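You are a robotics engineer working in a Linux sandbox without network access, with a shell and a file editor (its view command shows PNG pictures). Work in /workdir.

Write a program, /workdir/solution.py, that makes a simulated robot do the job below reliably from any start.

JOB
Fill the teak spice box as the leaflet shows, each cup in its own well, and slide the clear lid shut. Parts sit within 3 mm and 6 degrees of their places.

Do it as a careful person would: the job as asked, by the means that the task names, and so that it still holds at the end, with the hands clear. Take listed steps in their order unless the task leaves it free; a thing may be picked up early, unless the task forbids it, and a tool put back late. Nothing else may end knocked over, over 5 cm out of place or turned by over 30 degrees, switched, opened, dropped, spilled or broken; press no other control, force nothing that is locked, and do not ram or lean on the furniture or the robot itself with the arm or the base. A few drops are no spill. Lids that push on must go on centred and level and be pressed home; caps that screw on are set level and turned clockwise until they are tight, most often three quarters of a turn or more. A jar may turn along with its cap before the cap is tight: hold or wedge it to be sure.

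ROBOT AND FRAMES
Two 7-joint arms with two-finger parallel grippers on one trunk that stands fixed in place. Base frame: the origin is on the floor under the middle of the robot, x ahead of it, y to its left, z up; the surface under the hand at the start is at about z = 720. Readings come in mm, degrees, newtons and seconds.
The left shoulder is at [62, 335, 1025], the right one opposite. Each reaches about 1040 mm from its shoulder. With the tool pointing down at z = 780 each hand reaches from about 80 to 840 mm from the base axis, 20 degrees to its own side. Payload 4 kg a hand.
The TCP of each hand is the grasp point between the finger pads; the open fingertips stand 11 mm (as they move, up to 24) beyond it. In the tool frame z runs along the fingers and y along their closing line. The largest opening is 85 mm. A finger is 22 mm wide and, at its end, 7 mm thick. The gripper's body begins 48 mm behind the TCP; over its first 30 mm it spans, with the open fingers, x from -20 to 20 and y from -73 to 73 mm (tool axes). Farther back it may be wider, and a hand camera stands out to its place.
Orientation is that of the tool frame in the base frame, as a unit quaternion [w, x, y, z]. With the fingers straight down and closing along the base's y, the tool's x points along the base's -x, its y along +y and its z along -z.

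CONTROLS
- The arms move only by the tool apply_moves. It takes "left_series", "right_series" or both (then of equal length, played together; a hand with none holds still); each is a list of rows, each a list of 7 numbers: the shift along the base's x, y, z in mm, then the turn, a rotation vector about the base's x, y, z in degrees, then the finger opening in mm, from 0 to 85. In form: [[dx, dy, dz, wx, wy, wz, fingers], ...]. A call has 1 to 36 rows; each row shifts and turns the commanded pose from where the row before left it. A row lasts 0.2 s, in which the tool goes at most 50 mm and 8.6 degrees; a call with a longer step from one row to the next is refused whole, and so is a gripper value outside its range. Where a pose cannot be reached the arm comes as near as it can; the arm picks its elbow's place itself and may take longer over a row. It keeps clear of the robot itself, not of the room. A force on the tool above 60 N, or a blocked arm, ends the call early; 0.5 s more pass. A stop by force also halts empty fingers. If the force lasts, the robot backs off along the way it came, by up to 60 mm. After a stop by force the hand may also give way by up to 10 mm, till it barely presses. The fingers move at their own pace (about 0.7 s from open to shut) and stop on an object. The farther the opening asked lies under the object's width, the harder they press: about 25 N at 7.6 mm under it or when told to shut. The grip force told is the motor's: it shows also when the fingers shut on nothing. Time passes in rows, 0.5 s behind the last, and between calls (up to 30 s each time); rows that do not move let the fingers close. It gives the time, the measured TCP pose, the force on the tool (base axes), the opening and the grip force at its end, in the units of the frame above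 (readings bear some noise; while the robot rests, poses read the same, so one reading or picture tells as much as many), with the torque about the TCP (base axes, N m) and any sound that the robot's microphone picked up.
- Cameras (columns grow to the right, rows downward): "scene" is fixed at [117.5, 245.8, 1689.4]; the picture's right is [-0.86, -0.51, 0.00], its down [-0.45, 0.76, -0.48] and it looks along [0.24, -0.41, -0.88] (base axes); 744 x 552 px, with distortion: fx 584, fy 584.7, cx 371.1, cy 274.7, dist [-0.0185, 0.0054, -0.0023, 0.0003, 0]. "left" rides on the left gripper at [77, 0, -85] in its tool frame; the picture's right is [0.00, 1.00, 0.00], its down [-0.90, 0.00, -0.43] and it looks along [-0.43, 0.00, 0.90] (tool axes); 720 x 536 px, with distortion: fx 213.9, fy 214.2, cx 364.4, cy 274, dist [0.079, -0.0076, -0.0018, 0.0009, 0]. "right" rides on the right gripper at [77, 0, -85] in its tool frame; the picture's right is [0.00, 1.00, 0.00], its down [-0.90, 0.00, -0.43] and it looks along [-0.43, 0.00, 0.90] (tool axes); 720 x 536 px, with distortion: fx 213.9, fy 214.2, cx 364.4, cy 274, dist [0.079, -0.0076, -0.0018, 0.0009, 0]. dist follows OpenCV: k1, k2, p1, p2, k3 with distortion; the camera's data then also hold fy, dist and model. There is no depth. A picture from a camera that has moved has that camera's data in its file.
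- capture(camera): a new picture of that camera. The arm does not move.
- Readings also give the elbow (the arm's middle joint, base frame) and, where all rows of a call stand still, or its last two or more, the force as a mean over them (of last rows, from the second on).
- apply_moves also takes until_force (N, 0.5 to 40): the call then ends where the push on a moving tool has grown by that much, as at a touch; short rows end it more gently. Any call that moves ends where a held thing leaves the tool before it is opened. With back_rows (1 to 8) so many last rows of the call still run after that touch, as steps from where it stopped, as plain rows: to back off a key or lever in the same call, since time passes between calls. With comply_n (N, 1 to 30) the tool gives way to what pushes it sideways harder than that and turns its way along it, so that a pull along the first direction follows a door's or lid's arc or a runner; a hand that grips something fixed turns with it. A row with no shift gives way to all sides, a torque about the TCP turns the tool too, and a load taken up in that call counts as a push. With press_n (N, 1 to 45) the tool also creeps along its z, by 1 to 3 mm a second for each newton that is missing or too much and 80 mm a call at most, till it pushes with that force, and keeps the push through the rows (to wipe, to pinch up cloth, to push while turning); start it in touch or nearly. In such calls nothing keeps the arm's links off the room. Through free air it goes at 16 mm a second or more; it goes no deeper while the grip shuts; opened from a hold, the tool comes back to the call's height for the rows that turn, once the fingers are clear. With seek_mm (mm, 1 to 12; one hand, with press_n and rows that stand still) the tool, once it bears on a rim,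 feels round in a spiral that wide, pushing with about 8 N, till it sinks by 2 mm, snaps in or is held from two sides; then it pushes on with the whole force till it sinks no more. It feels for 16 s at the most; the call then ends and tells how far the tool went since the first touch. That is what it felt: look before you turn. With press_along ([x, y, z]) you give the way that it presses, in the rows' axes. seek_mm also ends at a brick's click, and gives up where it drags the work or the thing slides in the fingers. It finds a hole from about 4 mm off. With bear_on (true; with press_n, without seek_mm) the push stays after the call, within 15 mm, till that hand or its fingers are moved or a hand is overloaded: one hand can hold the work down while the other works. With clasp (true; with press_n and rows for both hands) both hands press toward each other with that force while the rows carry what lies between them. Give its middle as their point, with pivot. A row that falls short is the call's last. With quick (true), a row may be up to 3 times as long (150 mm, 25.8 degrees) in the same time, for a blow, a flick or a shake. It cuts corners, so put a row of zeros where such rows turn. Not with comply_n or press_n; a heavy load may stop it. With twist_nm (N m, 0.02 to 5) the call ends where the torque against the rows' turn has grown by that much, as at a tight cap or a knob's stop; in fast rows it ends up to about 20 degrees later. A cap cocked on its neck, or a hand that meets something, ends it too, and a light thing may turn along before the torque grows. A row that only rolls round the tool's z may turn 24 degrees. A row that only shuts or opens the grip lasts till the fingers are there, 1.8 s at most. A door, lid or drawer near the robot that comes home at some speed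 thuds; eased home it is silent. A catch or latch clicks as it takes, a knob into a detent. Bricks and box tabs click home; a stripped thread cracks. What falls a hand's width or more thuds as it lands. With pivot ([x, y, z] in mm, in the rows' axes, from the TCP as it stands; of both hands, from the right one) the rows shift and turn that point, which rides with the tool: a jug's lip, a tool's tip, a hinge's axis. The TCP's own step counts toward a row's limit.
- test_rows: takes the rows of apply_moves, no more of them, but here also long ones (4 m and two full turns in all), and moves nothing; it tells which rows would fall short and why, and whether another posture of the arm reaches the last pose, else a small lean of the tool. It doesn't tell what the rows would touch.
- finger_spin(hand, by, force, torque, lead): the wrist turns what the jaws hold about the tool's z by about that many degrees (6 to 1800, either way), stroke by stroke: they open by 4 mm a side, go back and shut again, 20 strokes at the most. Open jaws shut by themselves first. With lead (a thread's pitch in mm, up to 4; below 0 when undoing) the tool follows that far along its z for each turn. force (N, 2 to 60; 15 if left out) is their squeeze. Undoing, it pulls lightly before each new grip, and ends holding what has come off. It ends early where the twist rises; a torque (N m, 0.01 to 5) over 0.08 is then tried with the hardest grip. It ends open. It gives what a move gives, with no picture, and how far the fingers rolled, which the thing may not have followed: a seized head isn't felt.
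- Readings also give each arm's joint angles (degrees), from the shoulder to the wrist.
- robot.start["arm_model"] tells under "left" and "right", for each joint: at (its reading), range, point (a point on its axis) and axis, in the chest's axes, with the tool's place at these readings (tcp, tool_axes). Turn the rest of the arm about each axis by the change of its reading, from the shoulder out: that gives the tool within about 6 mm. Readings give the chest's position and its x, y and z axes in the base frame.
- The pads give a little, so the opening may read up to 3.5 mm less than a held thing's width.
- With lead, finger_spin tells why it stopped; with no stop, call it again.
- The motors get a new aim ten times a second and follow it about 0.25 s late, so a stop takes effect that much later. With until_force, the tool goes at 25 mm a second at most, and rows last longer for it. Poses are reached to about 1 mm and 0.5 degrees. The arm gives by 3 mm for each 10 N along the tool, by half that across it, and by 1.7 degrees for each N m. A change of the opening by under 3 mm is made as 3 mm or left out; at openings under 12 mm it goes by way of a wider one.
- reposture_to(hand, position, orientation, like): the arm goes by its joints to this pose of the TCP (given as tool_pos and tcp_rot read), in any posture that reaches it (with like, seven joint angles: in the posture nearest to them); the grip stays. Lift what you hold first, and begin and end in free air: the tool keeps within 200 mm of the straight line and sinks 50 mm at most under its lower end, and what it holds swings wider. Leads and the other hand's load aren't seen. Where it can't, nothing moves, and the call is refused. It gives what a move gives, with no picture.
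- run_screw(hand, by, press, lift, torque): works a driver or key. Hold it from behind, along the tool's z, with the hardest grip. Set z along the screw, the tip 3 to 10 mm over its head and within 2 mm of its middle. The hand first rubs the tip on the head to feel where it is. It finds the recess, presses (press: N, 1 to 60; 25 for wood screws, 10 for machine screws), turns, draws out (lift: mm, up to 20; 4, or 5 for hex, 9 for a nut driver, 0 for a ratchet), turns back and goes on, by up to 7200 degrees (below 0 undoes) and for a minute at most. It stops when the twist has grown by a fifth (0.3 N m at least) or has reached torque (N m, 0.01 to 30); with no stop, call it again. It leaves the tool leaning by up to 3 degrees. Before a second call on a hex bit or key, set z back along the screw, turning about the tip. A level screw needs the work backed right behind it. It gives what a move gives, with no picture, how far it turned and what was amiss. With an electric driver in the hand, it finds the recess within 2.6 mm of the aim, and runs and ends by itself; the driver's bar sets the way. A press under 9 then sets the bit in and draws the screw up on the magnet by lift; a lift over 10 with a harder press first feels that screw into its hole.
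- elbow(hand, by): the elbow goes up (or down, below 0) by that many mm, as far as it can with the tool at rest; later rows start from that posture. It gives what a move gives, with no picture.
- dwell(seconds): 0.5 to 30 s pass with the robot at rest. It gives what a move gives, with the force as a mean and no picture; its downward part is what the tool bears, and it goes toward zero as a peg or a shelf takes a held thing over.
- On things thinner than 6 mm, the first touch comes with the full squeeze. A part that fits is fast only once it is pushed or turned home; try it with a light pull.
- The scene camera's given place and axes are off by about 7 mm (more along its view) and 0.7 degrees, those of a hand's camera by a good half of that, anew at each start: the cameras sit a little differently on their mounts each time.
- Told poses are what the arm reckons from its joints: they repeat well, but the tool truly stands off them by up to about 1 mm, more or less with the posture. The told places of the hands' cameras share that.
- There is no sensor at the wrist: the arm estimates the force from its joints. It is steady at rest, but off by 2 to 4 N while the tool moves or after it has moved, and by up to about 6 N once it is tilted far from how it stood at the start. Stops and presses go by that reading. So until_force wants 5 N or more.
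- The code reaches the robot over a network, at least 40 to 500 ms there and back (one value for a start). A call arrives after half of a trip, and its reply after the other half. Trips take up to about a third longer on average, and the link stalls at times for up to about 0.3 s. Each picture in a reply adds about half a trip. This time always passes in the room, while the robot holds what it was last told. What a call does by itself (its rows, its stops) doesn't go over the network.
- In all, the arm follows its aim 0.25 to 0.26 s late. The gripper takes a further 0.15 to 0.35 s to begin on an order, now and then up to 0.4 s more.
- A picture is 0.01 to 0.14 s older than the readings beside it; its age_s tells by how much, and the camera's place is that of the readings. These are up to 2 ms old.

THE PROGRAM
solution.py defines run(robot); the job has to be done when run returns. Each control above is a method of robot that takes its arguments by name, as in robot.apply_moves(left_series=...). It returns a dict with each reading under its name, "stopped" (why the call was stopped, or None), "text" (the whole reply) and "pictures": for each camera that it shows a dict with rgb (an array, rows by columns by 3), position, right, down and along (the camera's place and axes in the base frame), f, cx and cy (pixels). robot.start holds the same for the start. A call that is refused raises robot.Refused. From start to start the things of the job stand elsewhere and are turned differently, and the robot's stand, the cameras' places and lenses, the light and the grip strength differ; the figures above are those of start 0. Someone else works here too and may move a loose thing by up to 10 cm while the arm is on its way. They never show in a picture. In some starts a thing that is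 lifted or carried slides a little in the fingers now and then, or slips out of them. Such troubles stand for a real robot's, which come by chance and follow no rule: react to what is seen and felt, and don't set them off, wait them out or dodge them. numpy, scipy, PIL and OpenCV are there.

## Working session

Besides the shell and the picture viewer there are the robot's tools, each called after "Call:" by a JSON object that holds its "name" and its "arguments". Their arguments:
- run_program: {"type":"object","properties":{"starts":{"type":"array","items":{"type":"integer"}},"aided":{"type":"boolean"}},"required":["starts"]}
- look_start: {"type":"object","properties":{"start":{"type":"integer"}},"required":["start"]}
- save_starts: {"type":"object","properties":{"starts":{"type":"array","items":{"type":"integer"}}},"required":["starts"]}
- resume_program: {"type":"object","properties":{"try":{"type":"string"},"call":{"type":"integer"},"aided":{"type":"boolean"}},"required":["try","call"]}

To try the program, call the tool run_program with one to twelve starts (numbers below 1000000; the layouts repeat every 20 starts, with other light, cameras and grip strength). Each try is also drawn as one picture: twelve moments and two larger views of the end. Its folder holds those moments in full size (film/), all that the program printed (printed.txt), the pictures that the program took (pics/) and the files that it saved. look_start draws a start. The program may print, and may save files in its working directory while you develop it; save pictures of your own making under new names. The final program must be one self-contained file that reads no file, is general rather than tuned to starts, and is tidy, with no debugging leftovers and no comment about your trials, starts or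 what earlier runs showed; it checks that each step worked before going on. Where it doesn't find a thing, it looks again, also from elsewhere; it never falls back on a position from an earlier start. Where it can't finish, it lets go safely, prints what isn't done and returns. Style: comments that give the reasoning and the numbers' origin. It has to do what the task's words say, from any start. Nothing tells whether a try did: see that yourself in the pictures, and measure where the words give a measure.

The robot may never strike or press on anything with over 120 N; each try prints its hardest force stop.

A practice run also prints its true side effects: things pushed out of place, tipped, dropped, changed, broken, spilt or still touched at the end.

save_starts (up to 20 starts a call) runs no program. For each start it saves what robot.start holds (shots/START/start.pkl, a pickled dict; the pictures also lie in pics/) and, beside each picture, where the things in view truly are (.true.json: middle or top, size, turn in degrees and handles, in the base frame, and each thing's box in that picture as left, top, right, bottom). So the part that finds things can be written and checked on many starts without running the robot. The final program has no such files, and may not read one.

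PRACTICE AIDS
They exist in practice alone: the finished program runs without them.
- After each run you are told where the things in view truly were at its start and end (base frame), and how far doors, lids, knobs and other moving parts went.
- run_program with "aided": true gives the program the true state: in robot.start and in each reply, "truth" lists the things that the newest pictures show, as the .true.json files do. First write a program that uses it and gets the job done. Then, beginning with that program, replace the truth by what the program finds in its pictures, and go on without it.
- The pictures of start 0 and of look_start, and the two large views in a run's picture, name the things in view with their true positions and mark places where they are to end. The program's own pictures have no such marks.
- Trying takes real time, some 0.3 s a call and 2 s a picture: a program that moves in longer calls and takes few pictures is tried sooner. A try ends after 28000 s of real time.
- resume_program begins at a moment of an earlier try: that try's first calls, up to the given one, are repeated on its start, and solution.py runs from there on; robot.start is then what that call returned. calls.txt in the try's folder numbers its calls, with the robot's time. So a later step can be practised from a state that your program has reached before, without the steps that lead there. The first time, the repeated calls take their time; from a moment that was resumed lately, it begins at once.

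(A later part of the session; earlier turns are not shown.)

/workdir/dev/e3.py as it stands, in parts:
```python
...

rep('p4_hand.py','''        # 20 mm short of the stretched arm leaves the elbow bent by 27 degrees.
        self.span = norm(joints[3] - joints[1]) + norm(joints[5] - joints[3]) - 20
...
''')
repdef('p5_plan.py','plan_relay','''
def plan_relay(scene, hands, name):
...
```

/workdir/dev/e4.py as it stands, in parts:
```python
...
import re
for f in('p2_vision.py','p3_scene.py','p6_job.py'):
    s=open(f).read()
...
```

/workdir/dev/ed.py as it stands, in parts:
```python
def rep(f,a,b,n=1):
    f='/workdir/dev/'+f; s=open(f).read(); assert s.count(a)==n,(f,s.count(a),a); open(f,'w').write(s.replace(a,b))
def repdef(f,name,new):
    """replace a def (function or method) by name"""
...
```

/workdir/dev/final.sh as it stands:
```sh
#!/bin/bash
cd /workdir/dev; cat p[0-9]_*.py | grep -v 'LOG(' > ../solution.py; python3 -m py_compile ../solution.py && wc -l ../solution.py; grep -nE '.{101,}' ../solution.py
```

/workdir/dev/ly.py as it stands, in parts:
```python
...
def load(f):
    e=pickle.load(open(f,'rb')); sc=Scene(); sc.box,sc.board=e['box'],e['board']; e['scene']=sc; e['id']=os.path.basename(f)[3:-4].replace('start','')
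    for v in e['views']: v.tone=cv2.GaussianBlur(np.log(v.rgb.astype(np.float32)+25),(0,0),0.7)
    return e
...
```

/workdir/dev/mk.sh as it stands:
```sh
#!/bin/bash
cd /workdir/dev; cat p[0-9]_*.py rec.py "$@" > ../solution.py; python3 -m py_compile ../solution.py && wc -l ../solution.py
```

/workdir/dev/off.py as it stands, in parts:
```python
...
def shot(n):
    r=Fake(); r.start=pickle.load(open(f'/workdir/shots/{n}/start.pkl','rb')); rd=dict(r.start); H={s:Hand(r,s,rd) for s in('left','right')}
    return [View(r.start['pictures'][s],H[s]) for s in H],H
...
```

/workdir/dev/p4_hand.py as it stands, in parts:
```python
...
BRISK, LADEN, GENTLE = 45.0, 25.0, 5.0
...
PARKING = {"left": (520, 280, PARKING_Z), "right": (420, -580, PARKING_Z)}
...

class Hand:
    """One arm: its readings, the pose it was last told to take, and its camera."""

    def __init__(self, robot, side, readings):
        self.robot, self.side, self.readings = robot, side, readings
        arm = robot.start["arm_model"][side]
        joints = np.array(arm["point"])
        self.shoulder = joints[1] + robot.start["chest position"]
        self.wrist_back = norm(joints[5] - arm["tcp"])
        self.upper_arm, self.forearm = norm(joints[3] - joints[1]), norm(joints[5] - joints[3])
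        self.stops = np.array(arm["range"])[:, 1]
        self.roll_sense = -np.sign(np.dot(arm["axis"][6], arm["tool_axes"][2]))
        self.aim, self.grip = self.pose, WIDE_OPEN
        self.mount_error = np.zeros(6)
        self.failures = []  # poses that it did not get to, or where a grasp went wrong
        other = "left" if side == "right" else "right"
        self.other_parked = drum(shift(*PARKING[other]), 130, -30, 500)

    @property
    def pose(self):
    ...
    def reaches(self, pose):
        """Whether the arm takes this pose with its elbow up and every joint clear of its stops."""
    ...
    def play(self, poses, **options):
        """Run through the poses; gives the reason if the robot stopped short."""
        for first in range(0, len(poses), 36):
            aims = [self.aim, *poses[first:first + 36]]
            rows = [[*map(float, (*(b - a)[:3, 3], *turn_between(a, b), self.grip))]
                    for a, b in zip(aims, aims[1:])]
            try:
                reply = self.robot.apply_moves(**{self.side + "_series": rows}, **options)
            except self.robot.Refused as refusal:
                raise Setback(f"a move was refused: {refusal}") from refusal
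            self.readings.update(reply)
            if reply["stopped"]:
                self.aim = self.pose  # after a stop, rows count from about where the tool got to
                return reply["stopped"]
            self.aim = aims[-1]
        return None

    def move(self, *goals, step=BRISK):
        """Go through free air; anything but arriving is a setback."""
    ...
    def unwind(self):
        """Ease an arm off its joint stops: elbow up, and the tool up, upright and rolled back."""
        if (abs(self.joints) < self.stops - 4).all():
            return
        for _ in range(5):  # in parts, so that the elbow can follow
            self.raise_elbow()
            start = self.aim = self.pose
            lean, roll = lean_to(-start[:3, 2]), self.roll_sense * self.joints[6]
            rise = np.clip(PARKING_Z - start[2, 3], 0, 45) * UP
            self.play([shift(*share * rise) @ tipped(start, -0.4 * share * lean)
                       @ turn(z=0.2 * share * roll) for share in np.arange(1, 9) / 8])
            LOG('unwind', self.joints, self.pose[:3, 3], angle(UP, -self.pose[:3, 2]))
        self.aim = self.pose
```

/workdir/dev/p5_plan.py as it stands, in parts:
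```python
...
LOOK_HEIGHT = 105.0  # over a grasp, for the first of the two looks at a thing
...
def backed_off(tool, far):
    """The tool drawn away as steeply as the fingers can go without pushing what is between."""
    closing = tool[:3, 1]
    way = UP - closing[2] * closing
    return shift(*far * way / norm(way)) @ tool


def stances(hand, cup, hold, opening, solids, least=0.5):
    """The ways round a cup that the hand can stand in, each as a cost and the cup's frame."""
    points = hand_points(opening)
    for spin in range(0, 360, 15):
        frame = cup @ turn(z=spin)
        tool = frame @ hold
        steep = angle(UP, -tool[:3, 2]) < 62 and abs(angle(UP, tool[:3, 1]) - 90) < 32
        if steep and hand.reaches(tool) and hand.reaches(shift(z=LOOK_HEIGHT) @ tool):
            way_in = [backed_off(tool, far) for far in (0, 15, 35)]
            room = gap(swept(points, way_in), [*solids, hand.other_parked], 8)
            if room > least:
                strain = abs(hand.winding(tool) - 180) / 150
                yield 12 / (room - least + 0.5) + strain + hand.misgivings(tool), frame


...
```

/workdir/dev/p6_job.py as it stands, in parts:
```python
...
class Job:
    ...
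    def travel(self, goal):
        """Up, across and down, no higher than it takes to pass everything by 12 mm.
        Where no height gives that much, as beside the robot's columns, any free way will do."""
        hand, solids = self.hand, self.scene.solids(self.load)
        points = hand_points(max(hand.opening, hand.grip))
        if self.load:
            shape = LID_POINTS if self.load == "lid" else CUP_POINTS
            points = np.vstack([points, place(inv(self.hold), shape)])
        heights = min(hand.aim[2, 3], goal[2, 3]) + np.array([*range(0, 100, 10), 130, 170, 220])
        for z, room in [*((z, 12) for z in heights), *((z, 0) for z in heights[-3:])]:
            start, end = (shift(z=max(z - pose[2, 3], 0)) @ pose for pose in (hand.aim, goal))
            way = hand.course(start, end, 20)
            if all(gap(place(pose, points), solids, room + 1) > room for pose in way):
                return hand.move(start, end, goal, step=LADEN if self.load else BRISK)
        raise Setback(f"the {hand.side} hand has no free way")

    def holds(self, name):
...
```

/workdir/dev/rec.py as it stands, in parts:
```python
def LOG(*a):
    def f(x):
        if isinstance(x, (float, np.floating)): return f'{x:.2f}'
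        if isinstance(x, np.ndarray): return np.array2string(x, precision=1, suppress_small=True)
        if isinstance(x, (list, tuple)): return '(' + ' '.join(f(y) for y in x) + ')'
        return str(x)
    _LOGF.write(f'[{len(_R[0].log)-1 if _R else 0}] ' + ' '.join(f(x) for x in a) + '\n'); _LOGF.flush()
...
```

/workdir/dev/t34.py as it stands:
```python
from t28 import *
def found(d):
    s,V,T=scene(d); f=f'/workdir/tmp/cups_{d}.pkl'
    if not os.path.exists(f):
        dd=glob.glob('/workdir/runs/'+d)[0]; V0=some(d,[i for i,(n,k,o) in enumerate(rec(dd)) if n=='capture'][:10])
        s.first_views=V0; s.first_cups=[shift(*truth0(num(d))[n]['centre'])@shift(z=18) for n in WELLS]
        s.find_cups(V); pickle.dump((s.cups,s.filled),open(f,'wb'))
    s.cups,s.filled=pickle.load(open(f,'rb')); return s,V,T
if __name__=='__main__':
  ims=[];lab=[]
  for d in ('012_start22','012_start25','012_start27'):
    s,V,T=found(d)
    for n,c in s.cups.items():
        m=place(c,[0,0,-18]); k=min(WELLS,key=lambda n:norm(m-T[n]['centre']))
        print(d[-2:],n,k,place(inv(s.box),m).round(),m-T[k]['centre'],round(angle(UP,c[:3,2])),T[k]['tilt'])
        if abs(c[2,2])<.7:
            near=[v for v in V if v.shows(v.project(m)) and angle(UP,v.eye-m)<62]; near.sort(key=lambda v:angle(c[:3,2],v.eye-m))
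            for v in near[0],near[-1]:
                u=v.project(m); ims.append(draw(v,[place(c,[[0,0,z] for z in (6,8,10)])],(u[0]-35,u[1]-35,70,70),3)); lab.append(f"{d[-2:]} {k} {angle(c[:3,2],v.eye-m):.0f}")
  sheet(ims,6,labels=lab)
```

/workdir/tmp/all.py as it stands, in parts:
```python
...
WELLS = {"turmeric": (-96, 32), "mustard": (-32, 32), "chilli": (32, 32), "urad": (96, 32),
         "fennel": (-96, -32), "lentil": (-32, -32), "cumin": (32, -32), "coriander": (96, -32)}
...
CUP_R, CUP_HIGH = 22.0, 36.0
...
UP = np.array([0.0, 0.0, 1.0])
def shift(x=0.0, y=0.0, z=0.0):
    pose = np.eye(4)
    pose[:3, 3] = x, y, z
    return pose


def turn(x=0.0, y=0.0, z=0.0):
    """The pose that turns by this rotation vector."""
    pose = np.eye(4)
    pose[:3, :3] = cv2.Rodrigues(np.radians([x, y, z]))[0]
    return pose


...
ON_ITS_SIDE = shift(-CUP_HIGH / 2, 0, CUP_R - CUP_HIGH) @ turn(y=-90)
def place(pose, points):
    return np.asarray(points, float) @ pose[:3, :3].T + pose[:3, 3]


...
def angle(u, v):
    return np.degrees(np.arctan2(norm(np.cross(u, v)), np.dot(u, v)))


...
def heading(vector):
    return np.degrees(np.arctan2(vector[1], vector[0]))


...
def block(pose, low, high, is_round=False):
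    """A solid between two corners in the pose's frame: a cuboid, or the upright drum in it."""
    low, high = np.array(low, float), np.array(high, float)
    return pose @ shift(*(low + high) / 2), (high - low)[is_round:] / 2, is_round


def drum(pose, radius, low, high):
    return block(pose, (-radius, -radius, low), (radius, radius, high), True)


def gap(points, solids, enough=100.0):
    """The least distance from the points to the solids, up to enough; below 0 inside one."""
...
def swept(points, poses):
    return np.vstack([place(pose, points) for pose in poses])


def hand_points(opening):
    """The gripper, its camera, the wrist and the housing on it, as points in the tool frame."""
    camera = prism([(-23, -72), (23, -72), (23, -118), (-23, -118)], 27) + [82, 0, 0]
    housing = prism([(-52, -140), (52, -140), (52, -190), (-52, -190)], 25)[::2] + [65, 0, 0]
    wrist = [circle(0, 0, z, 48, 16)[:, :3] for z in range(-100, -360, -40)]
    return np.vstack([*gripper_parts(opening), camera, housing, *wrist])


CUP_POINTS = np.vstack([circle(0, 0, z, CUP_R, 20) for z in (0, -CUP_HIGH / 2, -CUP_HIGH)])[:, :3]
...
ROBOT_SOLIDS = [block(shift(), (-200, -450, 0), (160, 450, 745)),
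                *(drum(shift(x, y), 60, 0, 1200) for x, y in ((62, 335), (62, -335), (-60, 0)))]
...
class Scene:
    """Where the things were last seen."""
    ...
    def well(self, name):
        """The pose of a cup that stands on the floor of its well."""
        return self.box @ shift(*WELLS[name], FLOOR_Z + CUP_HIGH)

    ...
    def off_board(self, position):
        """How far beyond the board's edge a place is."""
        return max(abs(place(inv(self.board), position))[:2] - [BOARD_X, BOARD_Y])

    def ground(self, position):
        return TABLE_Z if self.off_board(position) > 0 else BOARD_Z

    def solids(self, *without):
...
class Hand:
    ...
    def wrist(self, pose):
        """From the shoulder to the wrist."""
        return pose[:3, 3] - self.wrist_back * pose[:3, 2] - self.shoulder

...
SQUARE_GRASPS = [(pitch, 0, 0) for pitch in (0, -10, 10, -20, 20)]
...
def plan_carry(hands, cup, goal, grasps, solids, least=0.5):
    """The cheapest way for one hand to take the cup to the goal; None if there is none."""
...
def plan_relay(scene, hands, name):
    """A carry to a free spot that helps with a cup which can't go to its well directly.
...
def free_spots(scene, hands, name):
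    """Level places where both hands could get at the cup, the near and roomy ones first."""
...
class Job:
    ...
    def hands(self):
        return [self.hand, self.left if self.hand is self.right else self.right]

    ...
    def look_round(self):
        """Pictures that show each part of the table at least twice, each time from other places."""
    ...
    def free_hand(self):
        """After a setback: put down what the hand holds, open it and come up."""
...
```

```bash
cd /workdir/dev; ./final.sh; cat > t61.py <<'EOF'
from off import *
import re,collections
out=pickle.load(open('/workdir/runs/035_start0/near.pkl','rb'))
V,H=shot(0)
def seg(p,a,b):
    t=np.clip((p-a)@(b-a)/((b-a)@(b-a)),0,1); return norm(p-a-t*(b-a))
R=[]
for side,pose,text,elb,opose in out:
    h=H[side]; o=H['left' if side=='right' else 'right']
    w=h.wrist(pose)+h.shoulder; ow=o.wrist(opose)+o.shoulder
    m=re.findall(r'row 4: ([^;)]*)',text)
    why=m[0] if m else ('ok' if 'every row' in text else 'other:'+text[:100])
    g=gap(place(pose,hand_points(60)),[h.other_parked]+ROBOT_SOLIDS)
    R.append((side,why,norm((w-o.shoulder)[:2]),seg(w,o.shoulder,elb),seg(w,elb,ow),seg(w,ow,opose[:3,3]),g,w,pose))
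print(collections.Counter((r[0],r[1][:60]) for r in R))
for side in('left','right'):
    print(side)
    rr=[r for r in R if r[0]==side and r[6]>0]
    rr.sort(key=lambda r:min(r[3:6]))
    for r in rr:
        if r[1]!='ok' or min(r[3:6])<150: print(r[1][:50],np.round(r[2:7]),r[7].round(),r[8][:3,3].round())
EOF
python3 t61.py | cut -c1-900 | head -150
```

```text
1823 ../solution.py
Counter({('left', 'ok'): 205, ('right', 'ok'): 197, ('right', 'the arm would meet the other arm'): 23, ('left', 'the arm would meet the other arm'): 11, ('left', "the arm would meet the robot's body"): 4})
left
the arm would meet the other arm [ 99.  85. 241. 357.   2.] [ 155. -340. 1210.] [ 357. -311.  976.]
ok [129. 119. 364. 333.   9.] [ 185. -344. 1058.] [ 281. -327.  764.]
ok [122. 121. 397. 386.   5.] [ 169. -287. 1056.] [ 396. -186.  871.]
ok [129. 128. 402. 332.   7.] [ 185. -346. 1013.] [ 385. -287.  785.]
ok [115. 134. 399. 485.   6.] [  91. -224. 1107.] [ 202. -262.  820.]
ok [143. 147. 347. 391.  22.] [ 184. -269. 1129.] [245. -67. 903.]
ok [143. 147. 388. 406.  29.] [ 177. -256. 1088.] [ 252. -314.  794.]
the arm would meet the robot's body [170. 173. 462. 489.  58.] [ 135. -183. 1054.] [ 345. -237.  834.]
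the arm would meet the robot's body [173. 173. 471. 433.  57.] [ 184. -217. 1012.] [ 359. -304.  772.]
the arm would meet the robot's body [192. 196. 462. 485.  80.] [ 158. -172. 1064.] [ 292. -221.  789.]
the arm would meet the robot's body [270. 270. 570. 630.  10.] [  58.  -64. 1026.] [227. -41. 768.]
right
the arm would meet the other arm [122.  31. 157. 340.  21.] [ 180.  305. 1263.] [210. 326. 956.]
the arm would meet the other arm [145.  67. 203. 318.  37.] [ 202.  298. 1208.] [215. 300. 898.]
the arm would meet the other arm [174.  70. 141. 286.  42.] [ 235.  315. 1259.] [337. 301. 968.]
the arm would meet the other arm [128.  76. 242. 348.  13.] [ 172.  269. 1182.] [308.  97. 964.]
the arm would meet the other arm [181.  82. 147. 281.  61.] [ 239.  297. 1253.] [291. 213. 960.]
the arm would meet the other arm [159.  87. 222. 302.  44.] [ 219.  310. 1180.] [296. 175. 912.]
ok [126.  89. 313. 335.  11.] [ 187.  325. 1094.] [280. 265. 805.]
the arm would meet the other arm [191.  92. 149. 270.  52.] [ 251.  304. 1246.] [218. 204. 955.]
ok [118.  93. 270. 388.   2.] [ 133.  241. 1174.] [360. 255. 965.]
the arm would meet the other arm [167.  96. 211. 302.  51.] [ 217.  274. 1197.] [245. 238. 891.]
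ok [178.  99. 165. 305.  24.] [ 217.  247. 1261.] [318. 266. 969.]
ok [169. 105. 208. 319.  61.] [ 203.  243. 1217.] [211. 242. 907.]
the arm would meet the other arm [171. 107. 240. 291.  16.] [ 233.  332. 1156.] [256. 311. 848.]
ok [136. 109. 266. 381.  21.] [ 142.  225. 1181.] [372. 127. 999.]
ok [158. 109. 199. 350.  51.] [ 174.  224. 1250.] [224. 275. 949.]
ok [126. 110. 284. 403.  13.] [ 121.  224. 1170.] [308. 249. 925.]
ok [284. 173. 116. 201.  24.] [ 325.  228. 1289.] [323. 235. 979.]
ok [178. 116. 230. 298.  49.] [ 222.  258. 1178.] [301. 190. 887.]
ok [180. 116. 229. 293.  52.] [ 227.  265. 1175.] [225. 240. 867.]
ok [179. 117. 161. 331.  76.] [ 195.  215. 1301.] [214. 217. 992.]
ok [257. 149. 119. 210.  26.] [ 309.  267. 1266.] [222. 206. 975.]
ok [213. 119. 162. 248.  15.] [ 273.  311. 1224.] [356. 255. 931.]
ok [186. 122. 214. 304.  69.] [ 219.  236. 1206.] [222. 258. 897.]
ok [165. 125. 297. 304.   4.] [ 216.  275. 1104.] [221. 303. 796.]
ok [272. 167. 126. 189.   5.] [ 330.  287. 1244.] [219. 255. 957.]
ok [120. 129. 362. 480.   9.] [  44.  217. 1121.] [283. 239. 925.]
ok [128. 130. 391. 466.  12.] [  60.  207. 1081.] [243.  74. 869.]
ok [166. 130. 307. 303.  53.] [ 217.  276. 1093.] [250. 175. 802.]
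ok [177. 135. 289. 293.  36.] [ 227.  270. 1109.] [261. 239. 803.]
ok [136. 141. 347. 463.  23.] [  64.  199. 1134.] [201. 135. 864.]
ok [177. 150. 258. 378.  14.] [ 154.  184. 1211.] [370. 175. 990.]
```

```bash
cd /workdir/dev; mkdir -p bak035; cp p[0-9]_*.py bak035/; cat ed.py; python3 - <<'EOF'
from ed import rep
rep('p4_hand.py','''        self.failures = []  # poses that it did not get to, or where a grasp went wrong
        other = "left" if side == "right" else "right"
        self.other_parked = drum(shift(*PARKING[other]), 130, -30, 500)
''','''        self.failures = []  # poses that it did not get to, or where a grasp went wrong
        self.stuck = False  # whether it has fallen short since it was last unwound
        self.other_parked = parked_arm(self.shoulder * [1, -1, 1],
                                       PARKING["left" if side == "right" else "right"])
''',1)
rep('p4_hand.py','''

class Hand:
''','''

def parked_arm(shoulder, parking):
    """The room that a waiting arm takes: round its hand, and beside and under its links.
    The robot halts the other wrist about 60 mm from their axes; the elbow may be 40 mm aside."""
    reach = parking - shoulder
    along = shift(*shoulder) @ turn(z=heading(reach))
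    return [drum(shift(*parking), 130, -30, 500),
            block(along, (0, -100, 0), (norm(reach[:2]), 100, 500))]


class Hand:
''',1)
rep('p4_hand.py','''            self.aim = self.pose
            self.failures.append(goals[-1])
''','''            self.aim, self.stuck = self.pose, True
            self.failures.append(goals[-1])
''',1)
rep('p4_hand.py','''        """Ease an arm off its joint stops: elbow up, and the tool up, upright and rolled back."""
        if (abs(self.joints) < self.stops - 4).all():
            return
''','''        """Ease an arm off what halts it: elbow up, and the tool up, upright and rolled back."""
        if not self.stuck and (abs(self.joints) < self.stops - 4).all():
            return
''',1)
rep('p4_hand.py','''            LOG('unwind', self.joints, self.pose[:3, 3], angle(UP, -self.pose[:3, 2]))
        self.aim = self.pose
''','''            LOG('unwind', self.joints, self.pose[:3, 3], angle(UP, -self.pose[:3, 2]))
        self.aim, self.stuck = self.pose, False
''',1)
rep('p5_plan.py','''            way_in = [backed_off(tool, far) for far in (0, 15, 35)]
            room = gap(swept(points, way_in), [*solids, hand.other_parked], 8)
''','''            way_in = [backed_off(tool, far) for far in (0, 15, 35)] + [above]
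            room = gap(swept(points, way_in), solids + hand.other_parked, 8)
''',1)
rep('p5_plan.py','''        steep = angle(UP, -tool[:3, 2]) < 62 and abs(angle(UP, tool[:3, 1]) - 90) < 32
        if steep and hand.reaches(tool) and hand.reaches(shift(z=LOOK_HEIGHT) @ tool):
''','''        above = shift(z=LOOK_HEIGHT) @ tool
        steep = angle(UP, -tool[:3, 2]) < 62 and abs(angle(UP, tool[:3, 1]) - 90) < 32
        if steep and hand.reaches(tool) and hand.reaches(above):
''',1)
rep('p6_job.py','''                return hand.move(start, end, goal, step=LADEN if self.load else BRISK)
        raise''','''                return hand.move(start, end, goal, step=LADEN if self.load else BRISK)
        hand.failures += [hand.aim, goal]
        raise''',1)
EOF
grep -n "other_parked" p*.py; grep -ln "plan_relay" t*.py
```

```text
def rep(f,a,b,n=1):
    f='/workdir/dev/'+f; s=open(f).read(); assert s.count(a)==n,(f,s.count(a),a); open(f,'w').write(s.replace(a,b))
def repdef(f,name,new):
    """replace a def (function or method) by name"""
    import re
    f='/workdir/dev/'+f; L=open(f).read().split('\n')
    i=[k for k,l in enumerate(L) if re.match(r'\s*def '+name+r'\(',l)]; assert len(i)==1,(name,i); i=i[0]
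    ind=len(L[i])-len(L[i].lstrip()); j=i+1
    while j<len(L) and (not L[j].strip() or len(L[j])-len(L[j].lstrip())>ind): j+=1
    k=j
    while not L[k-1].strip(): k-=1
    L[i:(k if new else j)]=new.strip('\n').split('\n') if new else []
    open(f,'w').write('\n'.join(L))
p4_hand.py:42:        self.other_parked = parked_arm(self.shoulder * [1, -1, 1],
p5_plan.py:45:            room = gap(swept(points, way_in), solids + hand.other_parked, 8)
t30.py
t35.py
```

```bash
cd /workdir/dev; cat t35.py; nproc; cat rec.py
```

```text
from t34 import *
for d in sys.argv[1:]:
    s,V,T=found(d); hands=[V[0].hand,V[-1].hand]; c0=dict(s.cups)
    for n,c in c0.items():
        if c[2,2]>.7: continue
        s.cups=dict(c0); print(d[-2:],n,place(inv(s.box)@c,[0,0,-18]).round(),c[:3,2].round(1))
        for k in range(4):
            t0=time.time()
            try: o,ca,g=plan_relay(s,hands,n); print('   ->',o,ca.hand.side,round(ca.cost),ca.opening,lean_to(-ca.hold[:3,2]).round(),ca.hold[2,1].round(),g[:3,3],g[:3,2].round(),round(time.time()-t0),'s')
            except Setback as e: print('   ',e); break
            s.cups[o]=g@ca.spin@inv(ca.pick)@s.cups[o]
            if s.cups[n][2,2]>.7: break
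2

def LOG(*a):
    def f(x):
        if isinstance(x, (float, np.floating)): return f'{x:.2f}'
        if isinstance(x, np.ndarray): return np.array2string(x, precision=1, suppress_small=True)
        if isinstance(x, (list, tuple)): return '(' + ' '.join(f(y) for y in x) + ')'
        return str(x)
    _LOGF.write(f'[{len(_R[0].log)-1 if _R else 0}] ' + ' '.join(f(x) for x in a) + '\n'); _LOGF.flush()
_R = []


_run = run
_J = []
_init = Job.__init__
def _i(s, r): _init(s, r); _J[:] = [s]
Job.__init__ = _i
class _Rec:
    def __init__(s, r):
        s.r = r; s.start = r.start; s.Refused = r.Refused; s.log = [('start', {}, s.pack(r.start))]
    def pack(s, out):
        out = dict(out)
        if out.get('pictures'):
            out['pictures'] = {c: {**p, 'rgb': cv2.imencode('.png', p['rgb'])[1]} for c, p in out['pictures'].items()}
        return out
    def __getattr__(s, name):
        def f(**k):
            out = getattr(s.r, name)(**k); s.log.append((name, k, s.pack(out))); return out
        return f
def run(robot):
    import pickle
    global _LOGF
    _LOGF = open('log.txt', 'w')
    r = _Rec(robot); _R[:] = [r]
    try: _run(r)
    finally:
        for i in range(0, len(r.log), 100): pickle.dump(r.log[i:i+100], open(f'rec{i//100}.pkl', 'wb'))
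```

```bash
cd /workdir/dev; cat > t62.py <<'EOF'
# planning from truth for all layouts; argv[1] = dir of p-files
import pickle,glob,json,os,sys,time
import numpy as np
src=''.join(open(f).read() for f in sorted(glob.glob(sys.argv[1]+'/p[0-9]_*.py')))
exec(compile(src,'x','exec'))
def LOG(*a): pass
class Fake: pass
def short(tr): return {t['name'].split()[0] if 'cup' in t['name'] else t['name'].split()[-1]:t for t in tr}
def truth0(n):
    T={}
    for c in('scene','left','right'): T.update(short(json.load(open(f'/workdir/shots/{n%20}/pics/000_{c}.true.json'))['things']))
    T.setdefault('leaflet',dict(centre=[799,-156,853],yaw=-82)); return T
def world(n):
    r=Fake(); r.start=pickle.load(open(f'/workdir/shots/{n}/start.pkl','rb')); rd=dict(r.start); H={s:Hand(r,s,rd) for s in('left','right')}
    T=truth0(n); s=Scene()
    s.box=shift(*T['box']['centre'][:2],728.6)@turn(z=T['box']['yaw'])
    s.board=shift(*T['board']['centre'][:2],728.6)@turn(z=T['board']['yaw'])
    s.leaflet=shift(*T['leaflet']['centre'][:2],720)@turn(z=T['leaflet']['yaw'])@shift(y=-75)
    if 'lid' in T: s.lid=shift(*T['lid']['centre'][:2],736)@turn(z=T['lid']['yaw'])
    s.cups={k:shift(*T[k]['centre'])@shift(z=18) for k in WELLS}
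    return s,H
if __name__=='__main__':
  for n in range(20):
    s,H=world(n); hands=[H['right'],H['left']]; o=[]; t0=time.time(); fs=len(free_spots(s,hands,'urad'))
    for name in WELLS:
        c=plan_carry(hands,s.cups[name],s.well(name),SQUARE_GRASPS,s.solids(name))
        if c:
            o.append(f'{c.hand.side[0]}{c.cost:4.1f}/{angle(UP,-c.hold[:3,2]):.0f}')
            if c.hand is not hands[0]: hands.reverse()
        else: o.append('NONE   ')
        s.filled.append(name); del s.cups[name]
    print(n,fs,*o,round(time.time()-t0),flush=True)
EOF
python3 t62.py bak035 > ../tmp/a.txt & python3 t62.py . > ../tmp/b.txt; wait; cat ../tmp/a.txt; echo; cat ../tmp/b.txt
```

```text
0 102 l 7.7/0 l 4.2/0 r 5.2/0 r 6.9/0 r 6.5/0 r 4.0/0 r 4.2/0 r 7.2/0 1
1 65 r 6.8/0 l 7.8/10 l 4.1/0 l 6.7/0 l 6.4/0 l 4.0/0 l 4.0/0 l 6.6/0 1
2 55 r 6.6/0 l 5.2/0 r 5.8/0 r 6.9/0 r 6.7/0 r 4.4/0 l 5.3/0 r 7.9/0 1
3 40 r 6.6/0 l 5.3/0 l 4.3/0 r 7.9/0 l 7.5/0 l 4.3/0 r 5.1/0 r10.1/10 2
4 108 r 6.8/0 r 4.9/0 r 4.6/0 r 8.9/10 r 6.7/0 r 4.5/0 r 4.5/0 l 7.5/0 1
5 28 r 6.5/0 l 5.3/0 r 5.1/0 r 6.8/0 l 7.4/0 l 4.2/0 l 4.3/0 l 6.5/0 1
6 76 r 6.5/0 l 5.2/0 l 4.3/0 r 7.8/0 r 6.4/0 l 5.3/0 l 4.3/0 l 6.6/0 1
7 41 r 6.6/0 l 5.2/0 l 4.3/0 l 6.6/0 r 7.5/0 r 4.9/0 l 5.3/0 l 6.6/0 1
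8 59 r 6.7/0 l 5.2/0 l 4.3/0 r 7.8/0 r 7.0/0 r 4.0/0 r 4.2/0 r 7.2/0 1
9 48 r 6.8/0 l 5.2/0 l 4.3/0 l 8.7/10 l 6.5/0 l 4.8/0 l 4.3/0 r 7.8/0 1
10 61 r 6.5/0 r 4.0/0 l 5.2/0 r 7.8/0 r 6.5/0 r 4.0/0 l 5.3/0 r 8.0/0 1
11 60 r 6.8/0 l 5.1/0 l 4.1/0 l 6.6/0 l 6.8/0 l 4.2/0 r 5.7/0 l 9.8/10 1
12 82 r 6.9/0 l 5.1/0 l 4.1/0 r 7.9/0 r 7.1/0 r 4.7/0 l 7.9/10 r 7.9/0 2
13 59 r 6.9/0 l 5.0/0 l 4.1/0 l 6.7/0 l 6.5/0 l 4.0/0 l 4.1/0 l 6.7/0 1
14 48 l 7.4/0 l 4.2/0 l 4.3/0 r 7.9/0 r 7.4/0 r 4.0/0 l 5.4/0 l 6.6/0 2
15 46 r 6.5/0 l 5.6/0 l 4.6/0 l 6.7/0 r 7.5/0 r 4.2/0 l 5.6/0 l 6.8/0 1
16 62 r 6.8/0 r 4.1/0 l 5.3/0 r 7.8/0 l 7.5/0 l 4.3/0 r 5.1/0 l 7.6/0 1
17 42 r 6.8/0 l 5.0/0 l 4.0/0 l 6.6/0 l 6.4/0 l 4.1/0 l 4.0/0 l 6.6/0 1
18 79 r 6.6/0 l 5.2/0 l 4.1/0 l 6.5/0 l 6.5/0 l 4.2/0 l 4.2/0 l 6.4/0 1
19 48 r 6.4/0 l 5.1/0 l 4.2/0 r 7.7/0 l 7.4/0 l 4.4/0 l 4.2/0 l 6.5/0 1

0 102 l 7.7/0 l 4.2/0 r 5.2/0 r 6.9/0 r 6.5/0 r 4.0/0 r 4.2/0 r 7.8/0 2
1 65 r 6.8/0 l 7.8/10 l 4.1/0 l 6.7/0 l 6.4/0 l 4.0/0 l 4.0/0 l 6.6/0 2
2 55 r 6.6/0 l 5.2/0 r 6.4/0 r 6.9/0 l 9.7/10 l 4.5/0 l 4.3/0 r 7.9/0 2
3 40 r 6.6/0 l 5.3/0 l 4.3/0 r 7.9/0 l 7.5/0 l 4.3/0 l 7.1/10 l 9.6/10 2
4 108 r 6.8/0 r 5.1/0 r 4.6/0 r 8.9/10 r 6.7/0 r 4.5/0 r 4.5/0 l 7.5/0 2
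5 28 r 6.5/0 l 5.3/0 l 7.5/10 l 6.7/0 l 6.4/0 l 4.2/0 l 4.3/0 l 6.5/0 1
6 76 r 6.5/0 l 5.2/0 l 4.3/0 r 7.8/0 r 6.4/0 l 5.3/0 l 4.3/0 l 6.6/0 1
7 41 r 6.6/0 l 5.2/0 l 4.3/0 l 6.6/0 r 8.3/0 r 5.1/0 l 5.3/0 l 6.6/0 2
8 59 r 6.7/0 l 5.2/0 l 4.3/0 r 7.8/0 l 7.4/0 l 4.3/0 l 4.3/0 r 8.5/0 2
9 48 r 6.8/0 l 5.2/0 l 4.3/0 l 8.7/10 l 6.5/0 l 4.8/0 l 4.3/0 l 9.9/10 2
10 61 r 6.5/0 r 4.2/0 l 5.2/0 r 7.8/0 l 7.4/0 l 4.3/0 l 4.3/0 r 8.0/0 2
11 60 r 6.8/0 l 5.1/0 l 4.1/0 l 6.6/0 l 6.8/0 l 4.2/0 l 8.4/10 l 8.8/10 2
12 82 r 6.9/0 l 5.1/0 l 4.1/0 r 7.9/0 l10.5/10 r 5.7/0 l 7.9/10 r 8.0/0 2
13 59 r 6.9/0 l 5.0/0 l 4.1/0 l 6.7/0 l 6.5/0 l 4.0/0 l 4.1/0 l 6.7/0 1
14 48 l 7.4/0 l 4.2/0 l 4.3/0 r 7.9/0 r 7.4/0 r 4.0/0 l 5.4/0 l 6.6/0 2
15 46 r 6.5/0 l 5.6/0 l 4.6/0 l 6.7/0 l10.2/10 l 4.7/0 l 4.6/0 l 6.8/0 2
16 62 r 6.8/0 r 4.1/0 l 5.3/0 r 7.8/0 l 7.5/0 l 4.3/0 l 7.1/10 l 6.6/0 2
17 42 r 6.8/0 l 5.0/0 l 4.0/0 l 6.6/0 l 6.4/0 l 4.1/0 l 4.0/0 l 6.6/0 1
18 79 r 6.6/0 l 5.2/0 l 4.1/0 l 6.5/0 l 6.5/0 l 4.2/0 l 4.2/0 l 6.4/0 1
19 48 r 6.4/0 l 5.1/0 l 4.2/0 r 7.7/0 l 7.4/0 l 4.4/0 l 4.2/0 l 6.5/0 1
```

```bash
cd /workdir/dev; python3 - <<'EOF'
from ed import repdef
repdef('p4_hand.py','parked_arm','''
def parked_arm(shoulder, parking):
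    """The room that a waiting arm takes, round its hand and round its upper arm. The latter
    leans 165 mm toward the hand, and the robot halts the other arm 60 mm from its axis."""
    upper_arm = shift(*shoulder) @ turn(z=heading(parking - shoulder)) @ shift(x=100)
    return [drum(shift(*parking), 130, -30, 500), drum(upper_arm, 105, 0, 400)]
''')
EOF
python3 t62.py . > ../tmp/b.txt; diff <(cut -d' ' -f1-99 ../tmp/a.txt | sed 's/ [0-9]$//') <(sed 's/ [0-9]$//' ../tmp/b.txt)
cat > t63.py <<'EOF'
from t62 import *
rng=np.random.default_rng(1); res=[]
for k in range(60):
    n=k%20; s,H=world(n); hands=[H['right'],H['left']]
    names=list(WELLS); i=rng.integers(8)
    for nm in names[:i]: s.filled.append(nm); del s.cups[nm]
    nm=names[i]
    while True:
        x,y,yaw=rng.uniform(230,620),rng.uniform(-350,280),rng.uniform(0,360)
        if k<30: x=rng.uniform(230,330)
        cup=shift(x,y,s.ground((x,y,0))+CUP_HIGH)@turn(z=yaw)@ON_ITS_SIDE
        if gap(place(cup,CUP_POINTS),s.solids(nm,'ground'))>1 and abs(s.off_board((x,y,0)))>22: break
    s.cups[nm]=cup; t0=time.time(); o=[]
    for j in range(4):
        try: w,ca,g=plan_relay(s,hands,nm)
        except Setback as e: o.append('FAIL'); break
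        o.append(f'{w[:3]} {ca.hand.side[0]}{ca.cost:.0f}')
        s.cups[w]=g@ca.spin@inv(ca.pick)@s.cups[w]
        if s.cups[nm][2,2]>.7: break
    else: o.append('LOOP')
    print(k,nm[:3],round(x),round(y),round(yaw),o,round(time.time()-t0),flush=True)
EOF
timeout 560 python3 t63.py bak035 > ../tmp/a.txt & timeout 560 python3 t63.py . > ../tmp/b.txt; wait; paste ../tmp/a.txt <(cut -d' ' -f6- ../tmp/b.txt)
```

```text
1c1
< 0 102 l 7.7/0 l 4.2/0 r 5.2/0 r 6.9/0 r 6.5/0 r 4.0/0 r 4.2/0 r 7.2/0
---
> 0 102 l 7.7/0 l 4.2/0 r 5.2/0 r 6.9/0 r 6.5/0 r 4.0/0 r 4.2/0 r 7.8/0
3,5c3,5
< 2 55 r 6.6/0 l 5.2/0 r 5.8/0 r 6.9/0 r 6.7/0 r 4.4/0 l 5.3/0 r 7.9/0
< 3 40 r 6.6/0 l 5.3/0 l 4.3/0 r 7.9/0 l 7.5/0 l 4.3/0 r 5.1/0 r10.1/10
< 4 108 r 6.8/0 r 4.9/0 r 4.6/0 r 8.9/10 r 6.7/0 r 4.5/0 r 4.5/0 l 7.5/0
---
> 2 55 r 6.6/0 l 5.2/0 r 6.4/0 r 6.9/0 r 6.9/0 r 4.4/0 l 5.3/0 r 7.9/0
> 3 40 r 6.6/0 l 5.3/0 l 4.3/0 r 7.9/0 l 7.5/0 l 4.3/0 r 5.5/0 r10.4/10
> 4 108 r 6.8/0 r 5.1/0 r 4.6/0 r 8.9/10 r 6.7/0 r 4.5/0 r 4.5/0 l 7.5/0
9,13c9,13
< 8 59 r 6.7/0 l 5.2/0 l 4.3/0 r 7.8/0 r 7.0/0 r 4.0/0 r 4.2/0 r 7.2/0
< 9 48 r 6.8/0 l 5.2/0 l 4.3/0 l 8.7/10 l 6.5/0 l 4.8/0 l 4.3/0 r 7.8/0
< 10 61 r 6.5/0 r 4.0/0 l 5.2/0 r 7.8/0 r 6.5/0 r 4.0/0 l 5.3/0 r 8.0/0
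< 11 60 r 6.8/0 l 5.1/0 l 4.1/0 l 6.6/0 l 6.8/0 l 4.2/0 r 5.7/0 l 9.8/10
< 12 82 r 6.9/0 l 5.1/0 l 4.1/0 r 7.9/0 r 7.1/0 r 4.7/0 l 7.9/10 r 7.9/0
---
> 8 59 r 6.7/0 l 5.2/0 l 4.3/0 r 7.8/0 r 7.0/0 r 4.0/0 r 4.2/0 r 7.5/0
> 9 48 r 6.8/0 l 5.2/0 l 4.3/0 l 8.7/10 l 6.5/0 l 4.8/0 l 4.3/0 r 7.9/0
> 10 61 r 6.5/0 r 4.2/0 l 5.2/0 r 7.8/0 r 6.5/0 r 4.0/0 l 5.3/0 r 8.0/0
> 11 60 r 6.8/0 l 5.1/0 l 4.1/0 l 6.6/0 l 6.8/0 l 4.2/0 l 8.4/10 l 8.8/10
> 12 82 r 6.9/0 l 5.1/0 l 4.1/0 r 7.9/0 r 7.1/0 r 4.7/0 l 7.9/10 r 8.0/0
16,17c16,17
< 15 46 r 6.5/0 l 5.6/0 l 4.6/0 l 6.7/0 r 7.5/0 r 4.2/0 l 5.6/0 l 6.8/0
< 16 62 r 6.8/0 r 4.1/0 l 5.3/0 r 7.8/0 l 7.5/0 l 4.3/0 r 5.1/0 l 7.6/0
---
> 15 46 r 6.5/0 l 5.6/0 l 4.6/0 l 6.7/0 r 7.7/0 r 4.2/0 l 5.6/0 l 6.8/0
> 16 62 r 6.8/0 r 4.1/0 l 5.3/0 r 7.8/0 l 7.5/0 l 4.3/0 r 5.4/0 l 7.6/0
0 ura 261 -259 342 ['ura l16'] 1	['ura l17'] 1
1 fen 285 171 147 ['fen r18'] 1	['fen r18'] 1
2 tur 309 -11 119 ['tur l23'] 3	['tur l23'] 3
3 tur 258 -185 270 ['tur r15'] 1	['tur r15'] 1
4 ura 284 256 261 ['ura l16', 'ura r11'] 7	['ura l15', 'ura l33'] 12
5 ura 282 -249 349 ['ura l19'] 1	['ura l19'] 1
6 chi 322 139 221 ['chi l20', 'chi r16'] 10	['chi l20', 'chi r25'] 12
7 tur 236 -17 165 ['tur l32'] 6	['tur l32'] 7
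8 ura 245 -28 271 ['ura r15'] 1	['ura r32'] 2
9 len 249 80 283 ['len r15'] 1	['len r19', 'len l14'] 12
10 fen 316 -299 308 ['fen r29'] 6	['fen r29'] 6
11 cum 231 -53 99 ['cum l15'] 1	['cum l15'] 1
12 cum 252 176 101 ['cum l18'] 1	['cum l18'] 1
13 len 245 157 347 ['len r10'] 0	['len r13'] 0
14 tur 232 -84 212 ['tur l23'] 2	['tur l23'] 2
15 ura 251 -195 277 ['ura r20'] 6	['ura r20'] 7
16 cum 268 170 59 ['cum l33'] 2	['cum l33'] 2
17 cum 270 86 64 ['cum l14'] 1	['cum l14'] 1
18 fen 293 -85 38 ['fen l21'] 5	['fen l21'] 6
19 tur 273 107 235 ['tur l32'] 2	['tur l32'] 2
20 cor 284 160 123 ['cor r12'] 0	['cor r12'] 0
21 cum 256 278 88 ['cum l32'] 2	['cum l32'] 2
22 chi 243 131 251 ['chi r16'] 2	['chi r21', 'chi r21'] 12
23 tur 250 -118 40 ['tur l17'] 1	['tur l17'] 1
24 ura 290 148 273 ['ura r17'] 1	['ura l22', 'ura r12'] 8
25 chi 238 84 180 ['chi r12'] 0	['chi r12'] 0
26 tur 245 134 189 ['tur l21', 'tur l14'] 13	['tur l21', 'tur l14'] 13
27 ura 327 180 140 ['ura r18'] 1	['ura r21'] 9
28 tur 270 -21 111 ['tur r19', 'tur r12'] 9	['tur l20', 'tur l32'] 14
29 len 306 -223 356 ['len l12'] 0	['len l12'] 0
30 cum 609 -170 269 ['cum l13'] 0	['cum l13'] 0
31 chi 237 -159 360 ['chi l13'] 1	['chi l13'] 1
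32 ura 240 -69 134 ['ura r31'] 2	['ura r31'] 2
33 chi 466 193 264 ['chi l13'] 1	['chi l13'] 1
34 tur 259 257 194 ['tur l19'] 4	['tur l19'] 4
35 fen 243 -232 243 ['fen r21', 'fen r31'] 11	['fen r21', 'fen r31'] 12
36 ura 292 250 56 ['ura l26'] 6	['ura l26'] 6
37 fen 429 -259 258 ['fen r23', 'fen r18'] 10	['fen r23', 'fen r18'] 11
38 cor 282 -321 63 ['cor l23', 'cor r14'] 8	['cor r23', 'cor r14'] 8
39 chi 305 -12 162 ['chi r21'] 3	['chi r24'] 4
40 cor 602 152 242 ['cor l12'] 0	['cor l12'] 0
41 cor 560 241 8 ['cor r15'] 1	['cor l23', 'cor l15'] 8
42 tur 332 -183 104 ['tur l25', 'tur r15'] 17	['tur l25', 'tur r15'] 20
43 tur 268 117 234 ['tur r22'] 1	['tur l32'] 2
44 tur 243 -79 247 ['tur r16'] 4	['tur r16'] 7
45 fen 262 -214 149 ['fen l22'] 1	['fen l22'] 1
46 tur 575 -151 8 ['tur l19'] 1	['tur l19'] 1
47 ura 606 125 122 ['ura r17'] 1	['ura r17'] 1
48 cor 537 227 241 ['cor l12'] 0	['cor l12'] 0
49 mus 256 258 232 ['mus l33'] 1	['mus l33'] 2
50 cor 295 -175 198 ['cor l20', 'cor l18'] 18	['cor l20', 'cor l19'] 20
51 cor 447 -36 153 ['cor l30', 'cor r14'] 10	['cor l30', 'cor r14'] 11
52 cum 607 -61 301 ['cum r15'] 1	['cum r15'] 1
53 fen 252 -107 202 ['fen r24', 'fen r14'] 20	['fen r23', 'fen l16'] 27
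54 fen 250 -217 50 ['fen l23', 'fen r15'] 8	['fen l23', 'fen r15'] 8
55 fen 253 53 17 ['fen l35'] 2	['fen l35'] 2
56 ura 261 -179 207 ['ura l21', 'ura l23'] 18	['ura r19', 'ura r15'] 21
57 tur 423 -21 172 ['tur l27', 'tur l14'] 13	['tur l27', 'tur l14'] 14
58 ura 298 -44 135 ['ura l27', 'ura r13'] 9	['ura l27', 'ura r13'] 10
59 fen 555 -317 298 ['fen r31'] 1	['fen r31'] 2
```

```bash
cd /workdir/dev; cat > x_stuck.py <<'EOF'

def run(robot):
    global _LOGF
    import sys
    _LOGF = sys.stdout
    job = Job(robot)
    job.hand = job.left
    job.left.grip = 63.0
    for k in range(3):
        try:
            job.free_hand()
            job.look_round()
            print('ok', job.left.joints)
            break
        except Setback as e:
            print('setback', e, job.left.pose[:3, 3])
EOF
./mk.sh x_stuck.py
```

```text
1913 ../solution.py
```

Call:
{"name": "resume_program", "arguments": {"try": "032_start222", "call": 288}}

```text
start 222: the program ran to its end; ended at 714 s after 36 calls; force stops 0; side effects: none; picture: runs/036_start222/film.png
truly, at the start (base frame, mm): teak spice box middle [474.0, -170.0, 759.0], turned -85.0 degrees; turmeric cup middle [318.0, -146.0, 738.0], turned 134.0 degrees; mustard cup middle [475.0, 184.0, 747.0], turned -79.0 degrees; chilli cup middle [462.0, 92.0, 747.0], turned 153.0 degrees; urad cup middle [623.0, -107.0, 738.0], turned -19.0 degrees; fennel cup middle [310.0, 201.0, 742.0], turned -32.0 degrees; lentil cup middle [344.0, -63.0, 744.0], turned -84.0 degrees; cumin cup middle [572.0, 118.0, 744.0], turned 49.0 degrees; coriander cup middle [388.0, 61.0, 747.0], turned 178.0 degrees; clear sliding lid middle [584.0, -499.0, 747.0], turned -110.0 degrees; spice box board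 middle [477.0, -205.0, 728.0], turned -85.0 degrees; spice box leaflet middle [809.0, -161.0, 853.0], turned -86.0 degrees
truly, at the end (base frame, mm): teak spice box middle [474.0, -170.0, 759.0], turned -85.0 degrees; turmeric cup middle [498.0, -71.0, 755.0], turned 138.0 degrees; mustard cup middle [503.0, -136.0, 755.0], turned -88.0 degrees; chilli cup middle [509.0, -199.0, 755.0], turned 160.0 degrees; urad cup middle [514.0, -264.0, 755.0], turned -27.0 degrees; fennel cup middle [286.0, -181.0, 742.0], turned -178.0 degrees; lentil cup middle [344.0, -63.0, 744.0], turned -84.0 degrees; cumin cup middle [573.0, 118.0, 744.0], turned 49.0 degrees; coriander cup middle [388.0, 61.0, 747.0], turned 178.0 degrees; clear sliding lid middle [584.0, -499.0, 747.0], turned -110.0 degrees; spice box board middle [477.0, -205.0, 728.0], turned -85.0 degrees
setback the left hand fell short [ 261.5 -191.5  855.9]
[0] unwind [ 66.3  55.6 -24.6  52.   29.9  94.1  -3.3] [ 262.  -190.7  900.4] 20.29
[0] unwind [ 61.4  48.6 -27.8  56.6  26.5  89.8  -1.1] [ 262.2 -191.1  945. ] 12.05
[0] unwind [ 58.7  44.3 -29.7  56.   23.7  90.4   1.1] [ 261.9 -191.1  990.6] 7.15
[0] unwind [ 56.8  42.4 -30.7  58.   22.4  88.1   1.5] [ 261.5 -191.4 1000.1] 4.39
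[0] unwind [ 58.2  40.5 -25.1  59.8  17.5  85.3   3.5] [ 261.3 -191.1  999.8] 2.87
[0] resync [ 1.1  0.2 -0.8] [ 0.6 -0.   0.2]
[0] resync [-1.1  0.3 -1. ] [ 0.1 -0.   0. ]
ok [ 14.   22.8  11.7  86.5  -4.9  70.8 -71.5]
```

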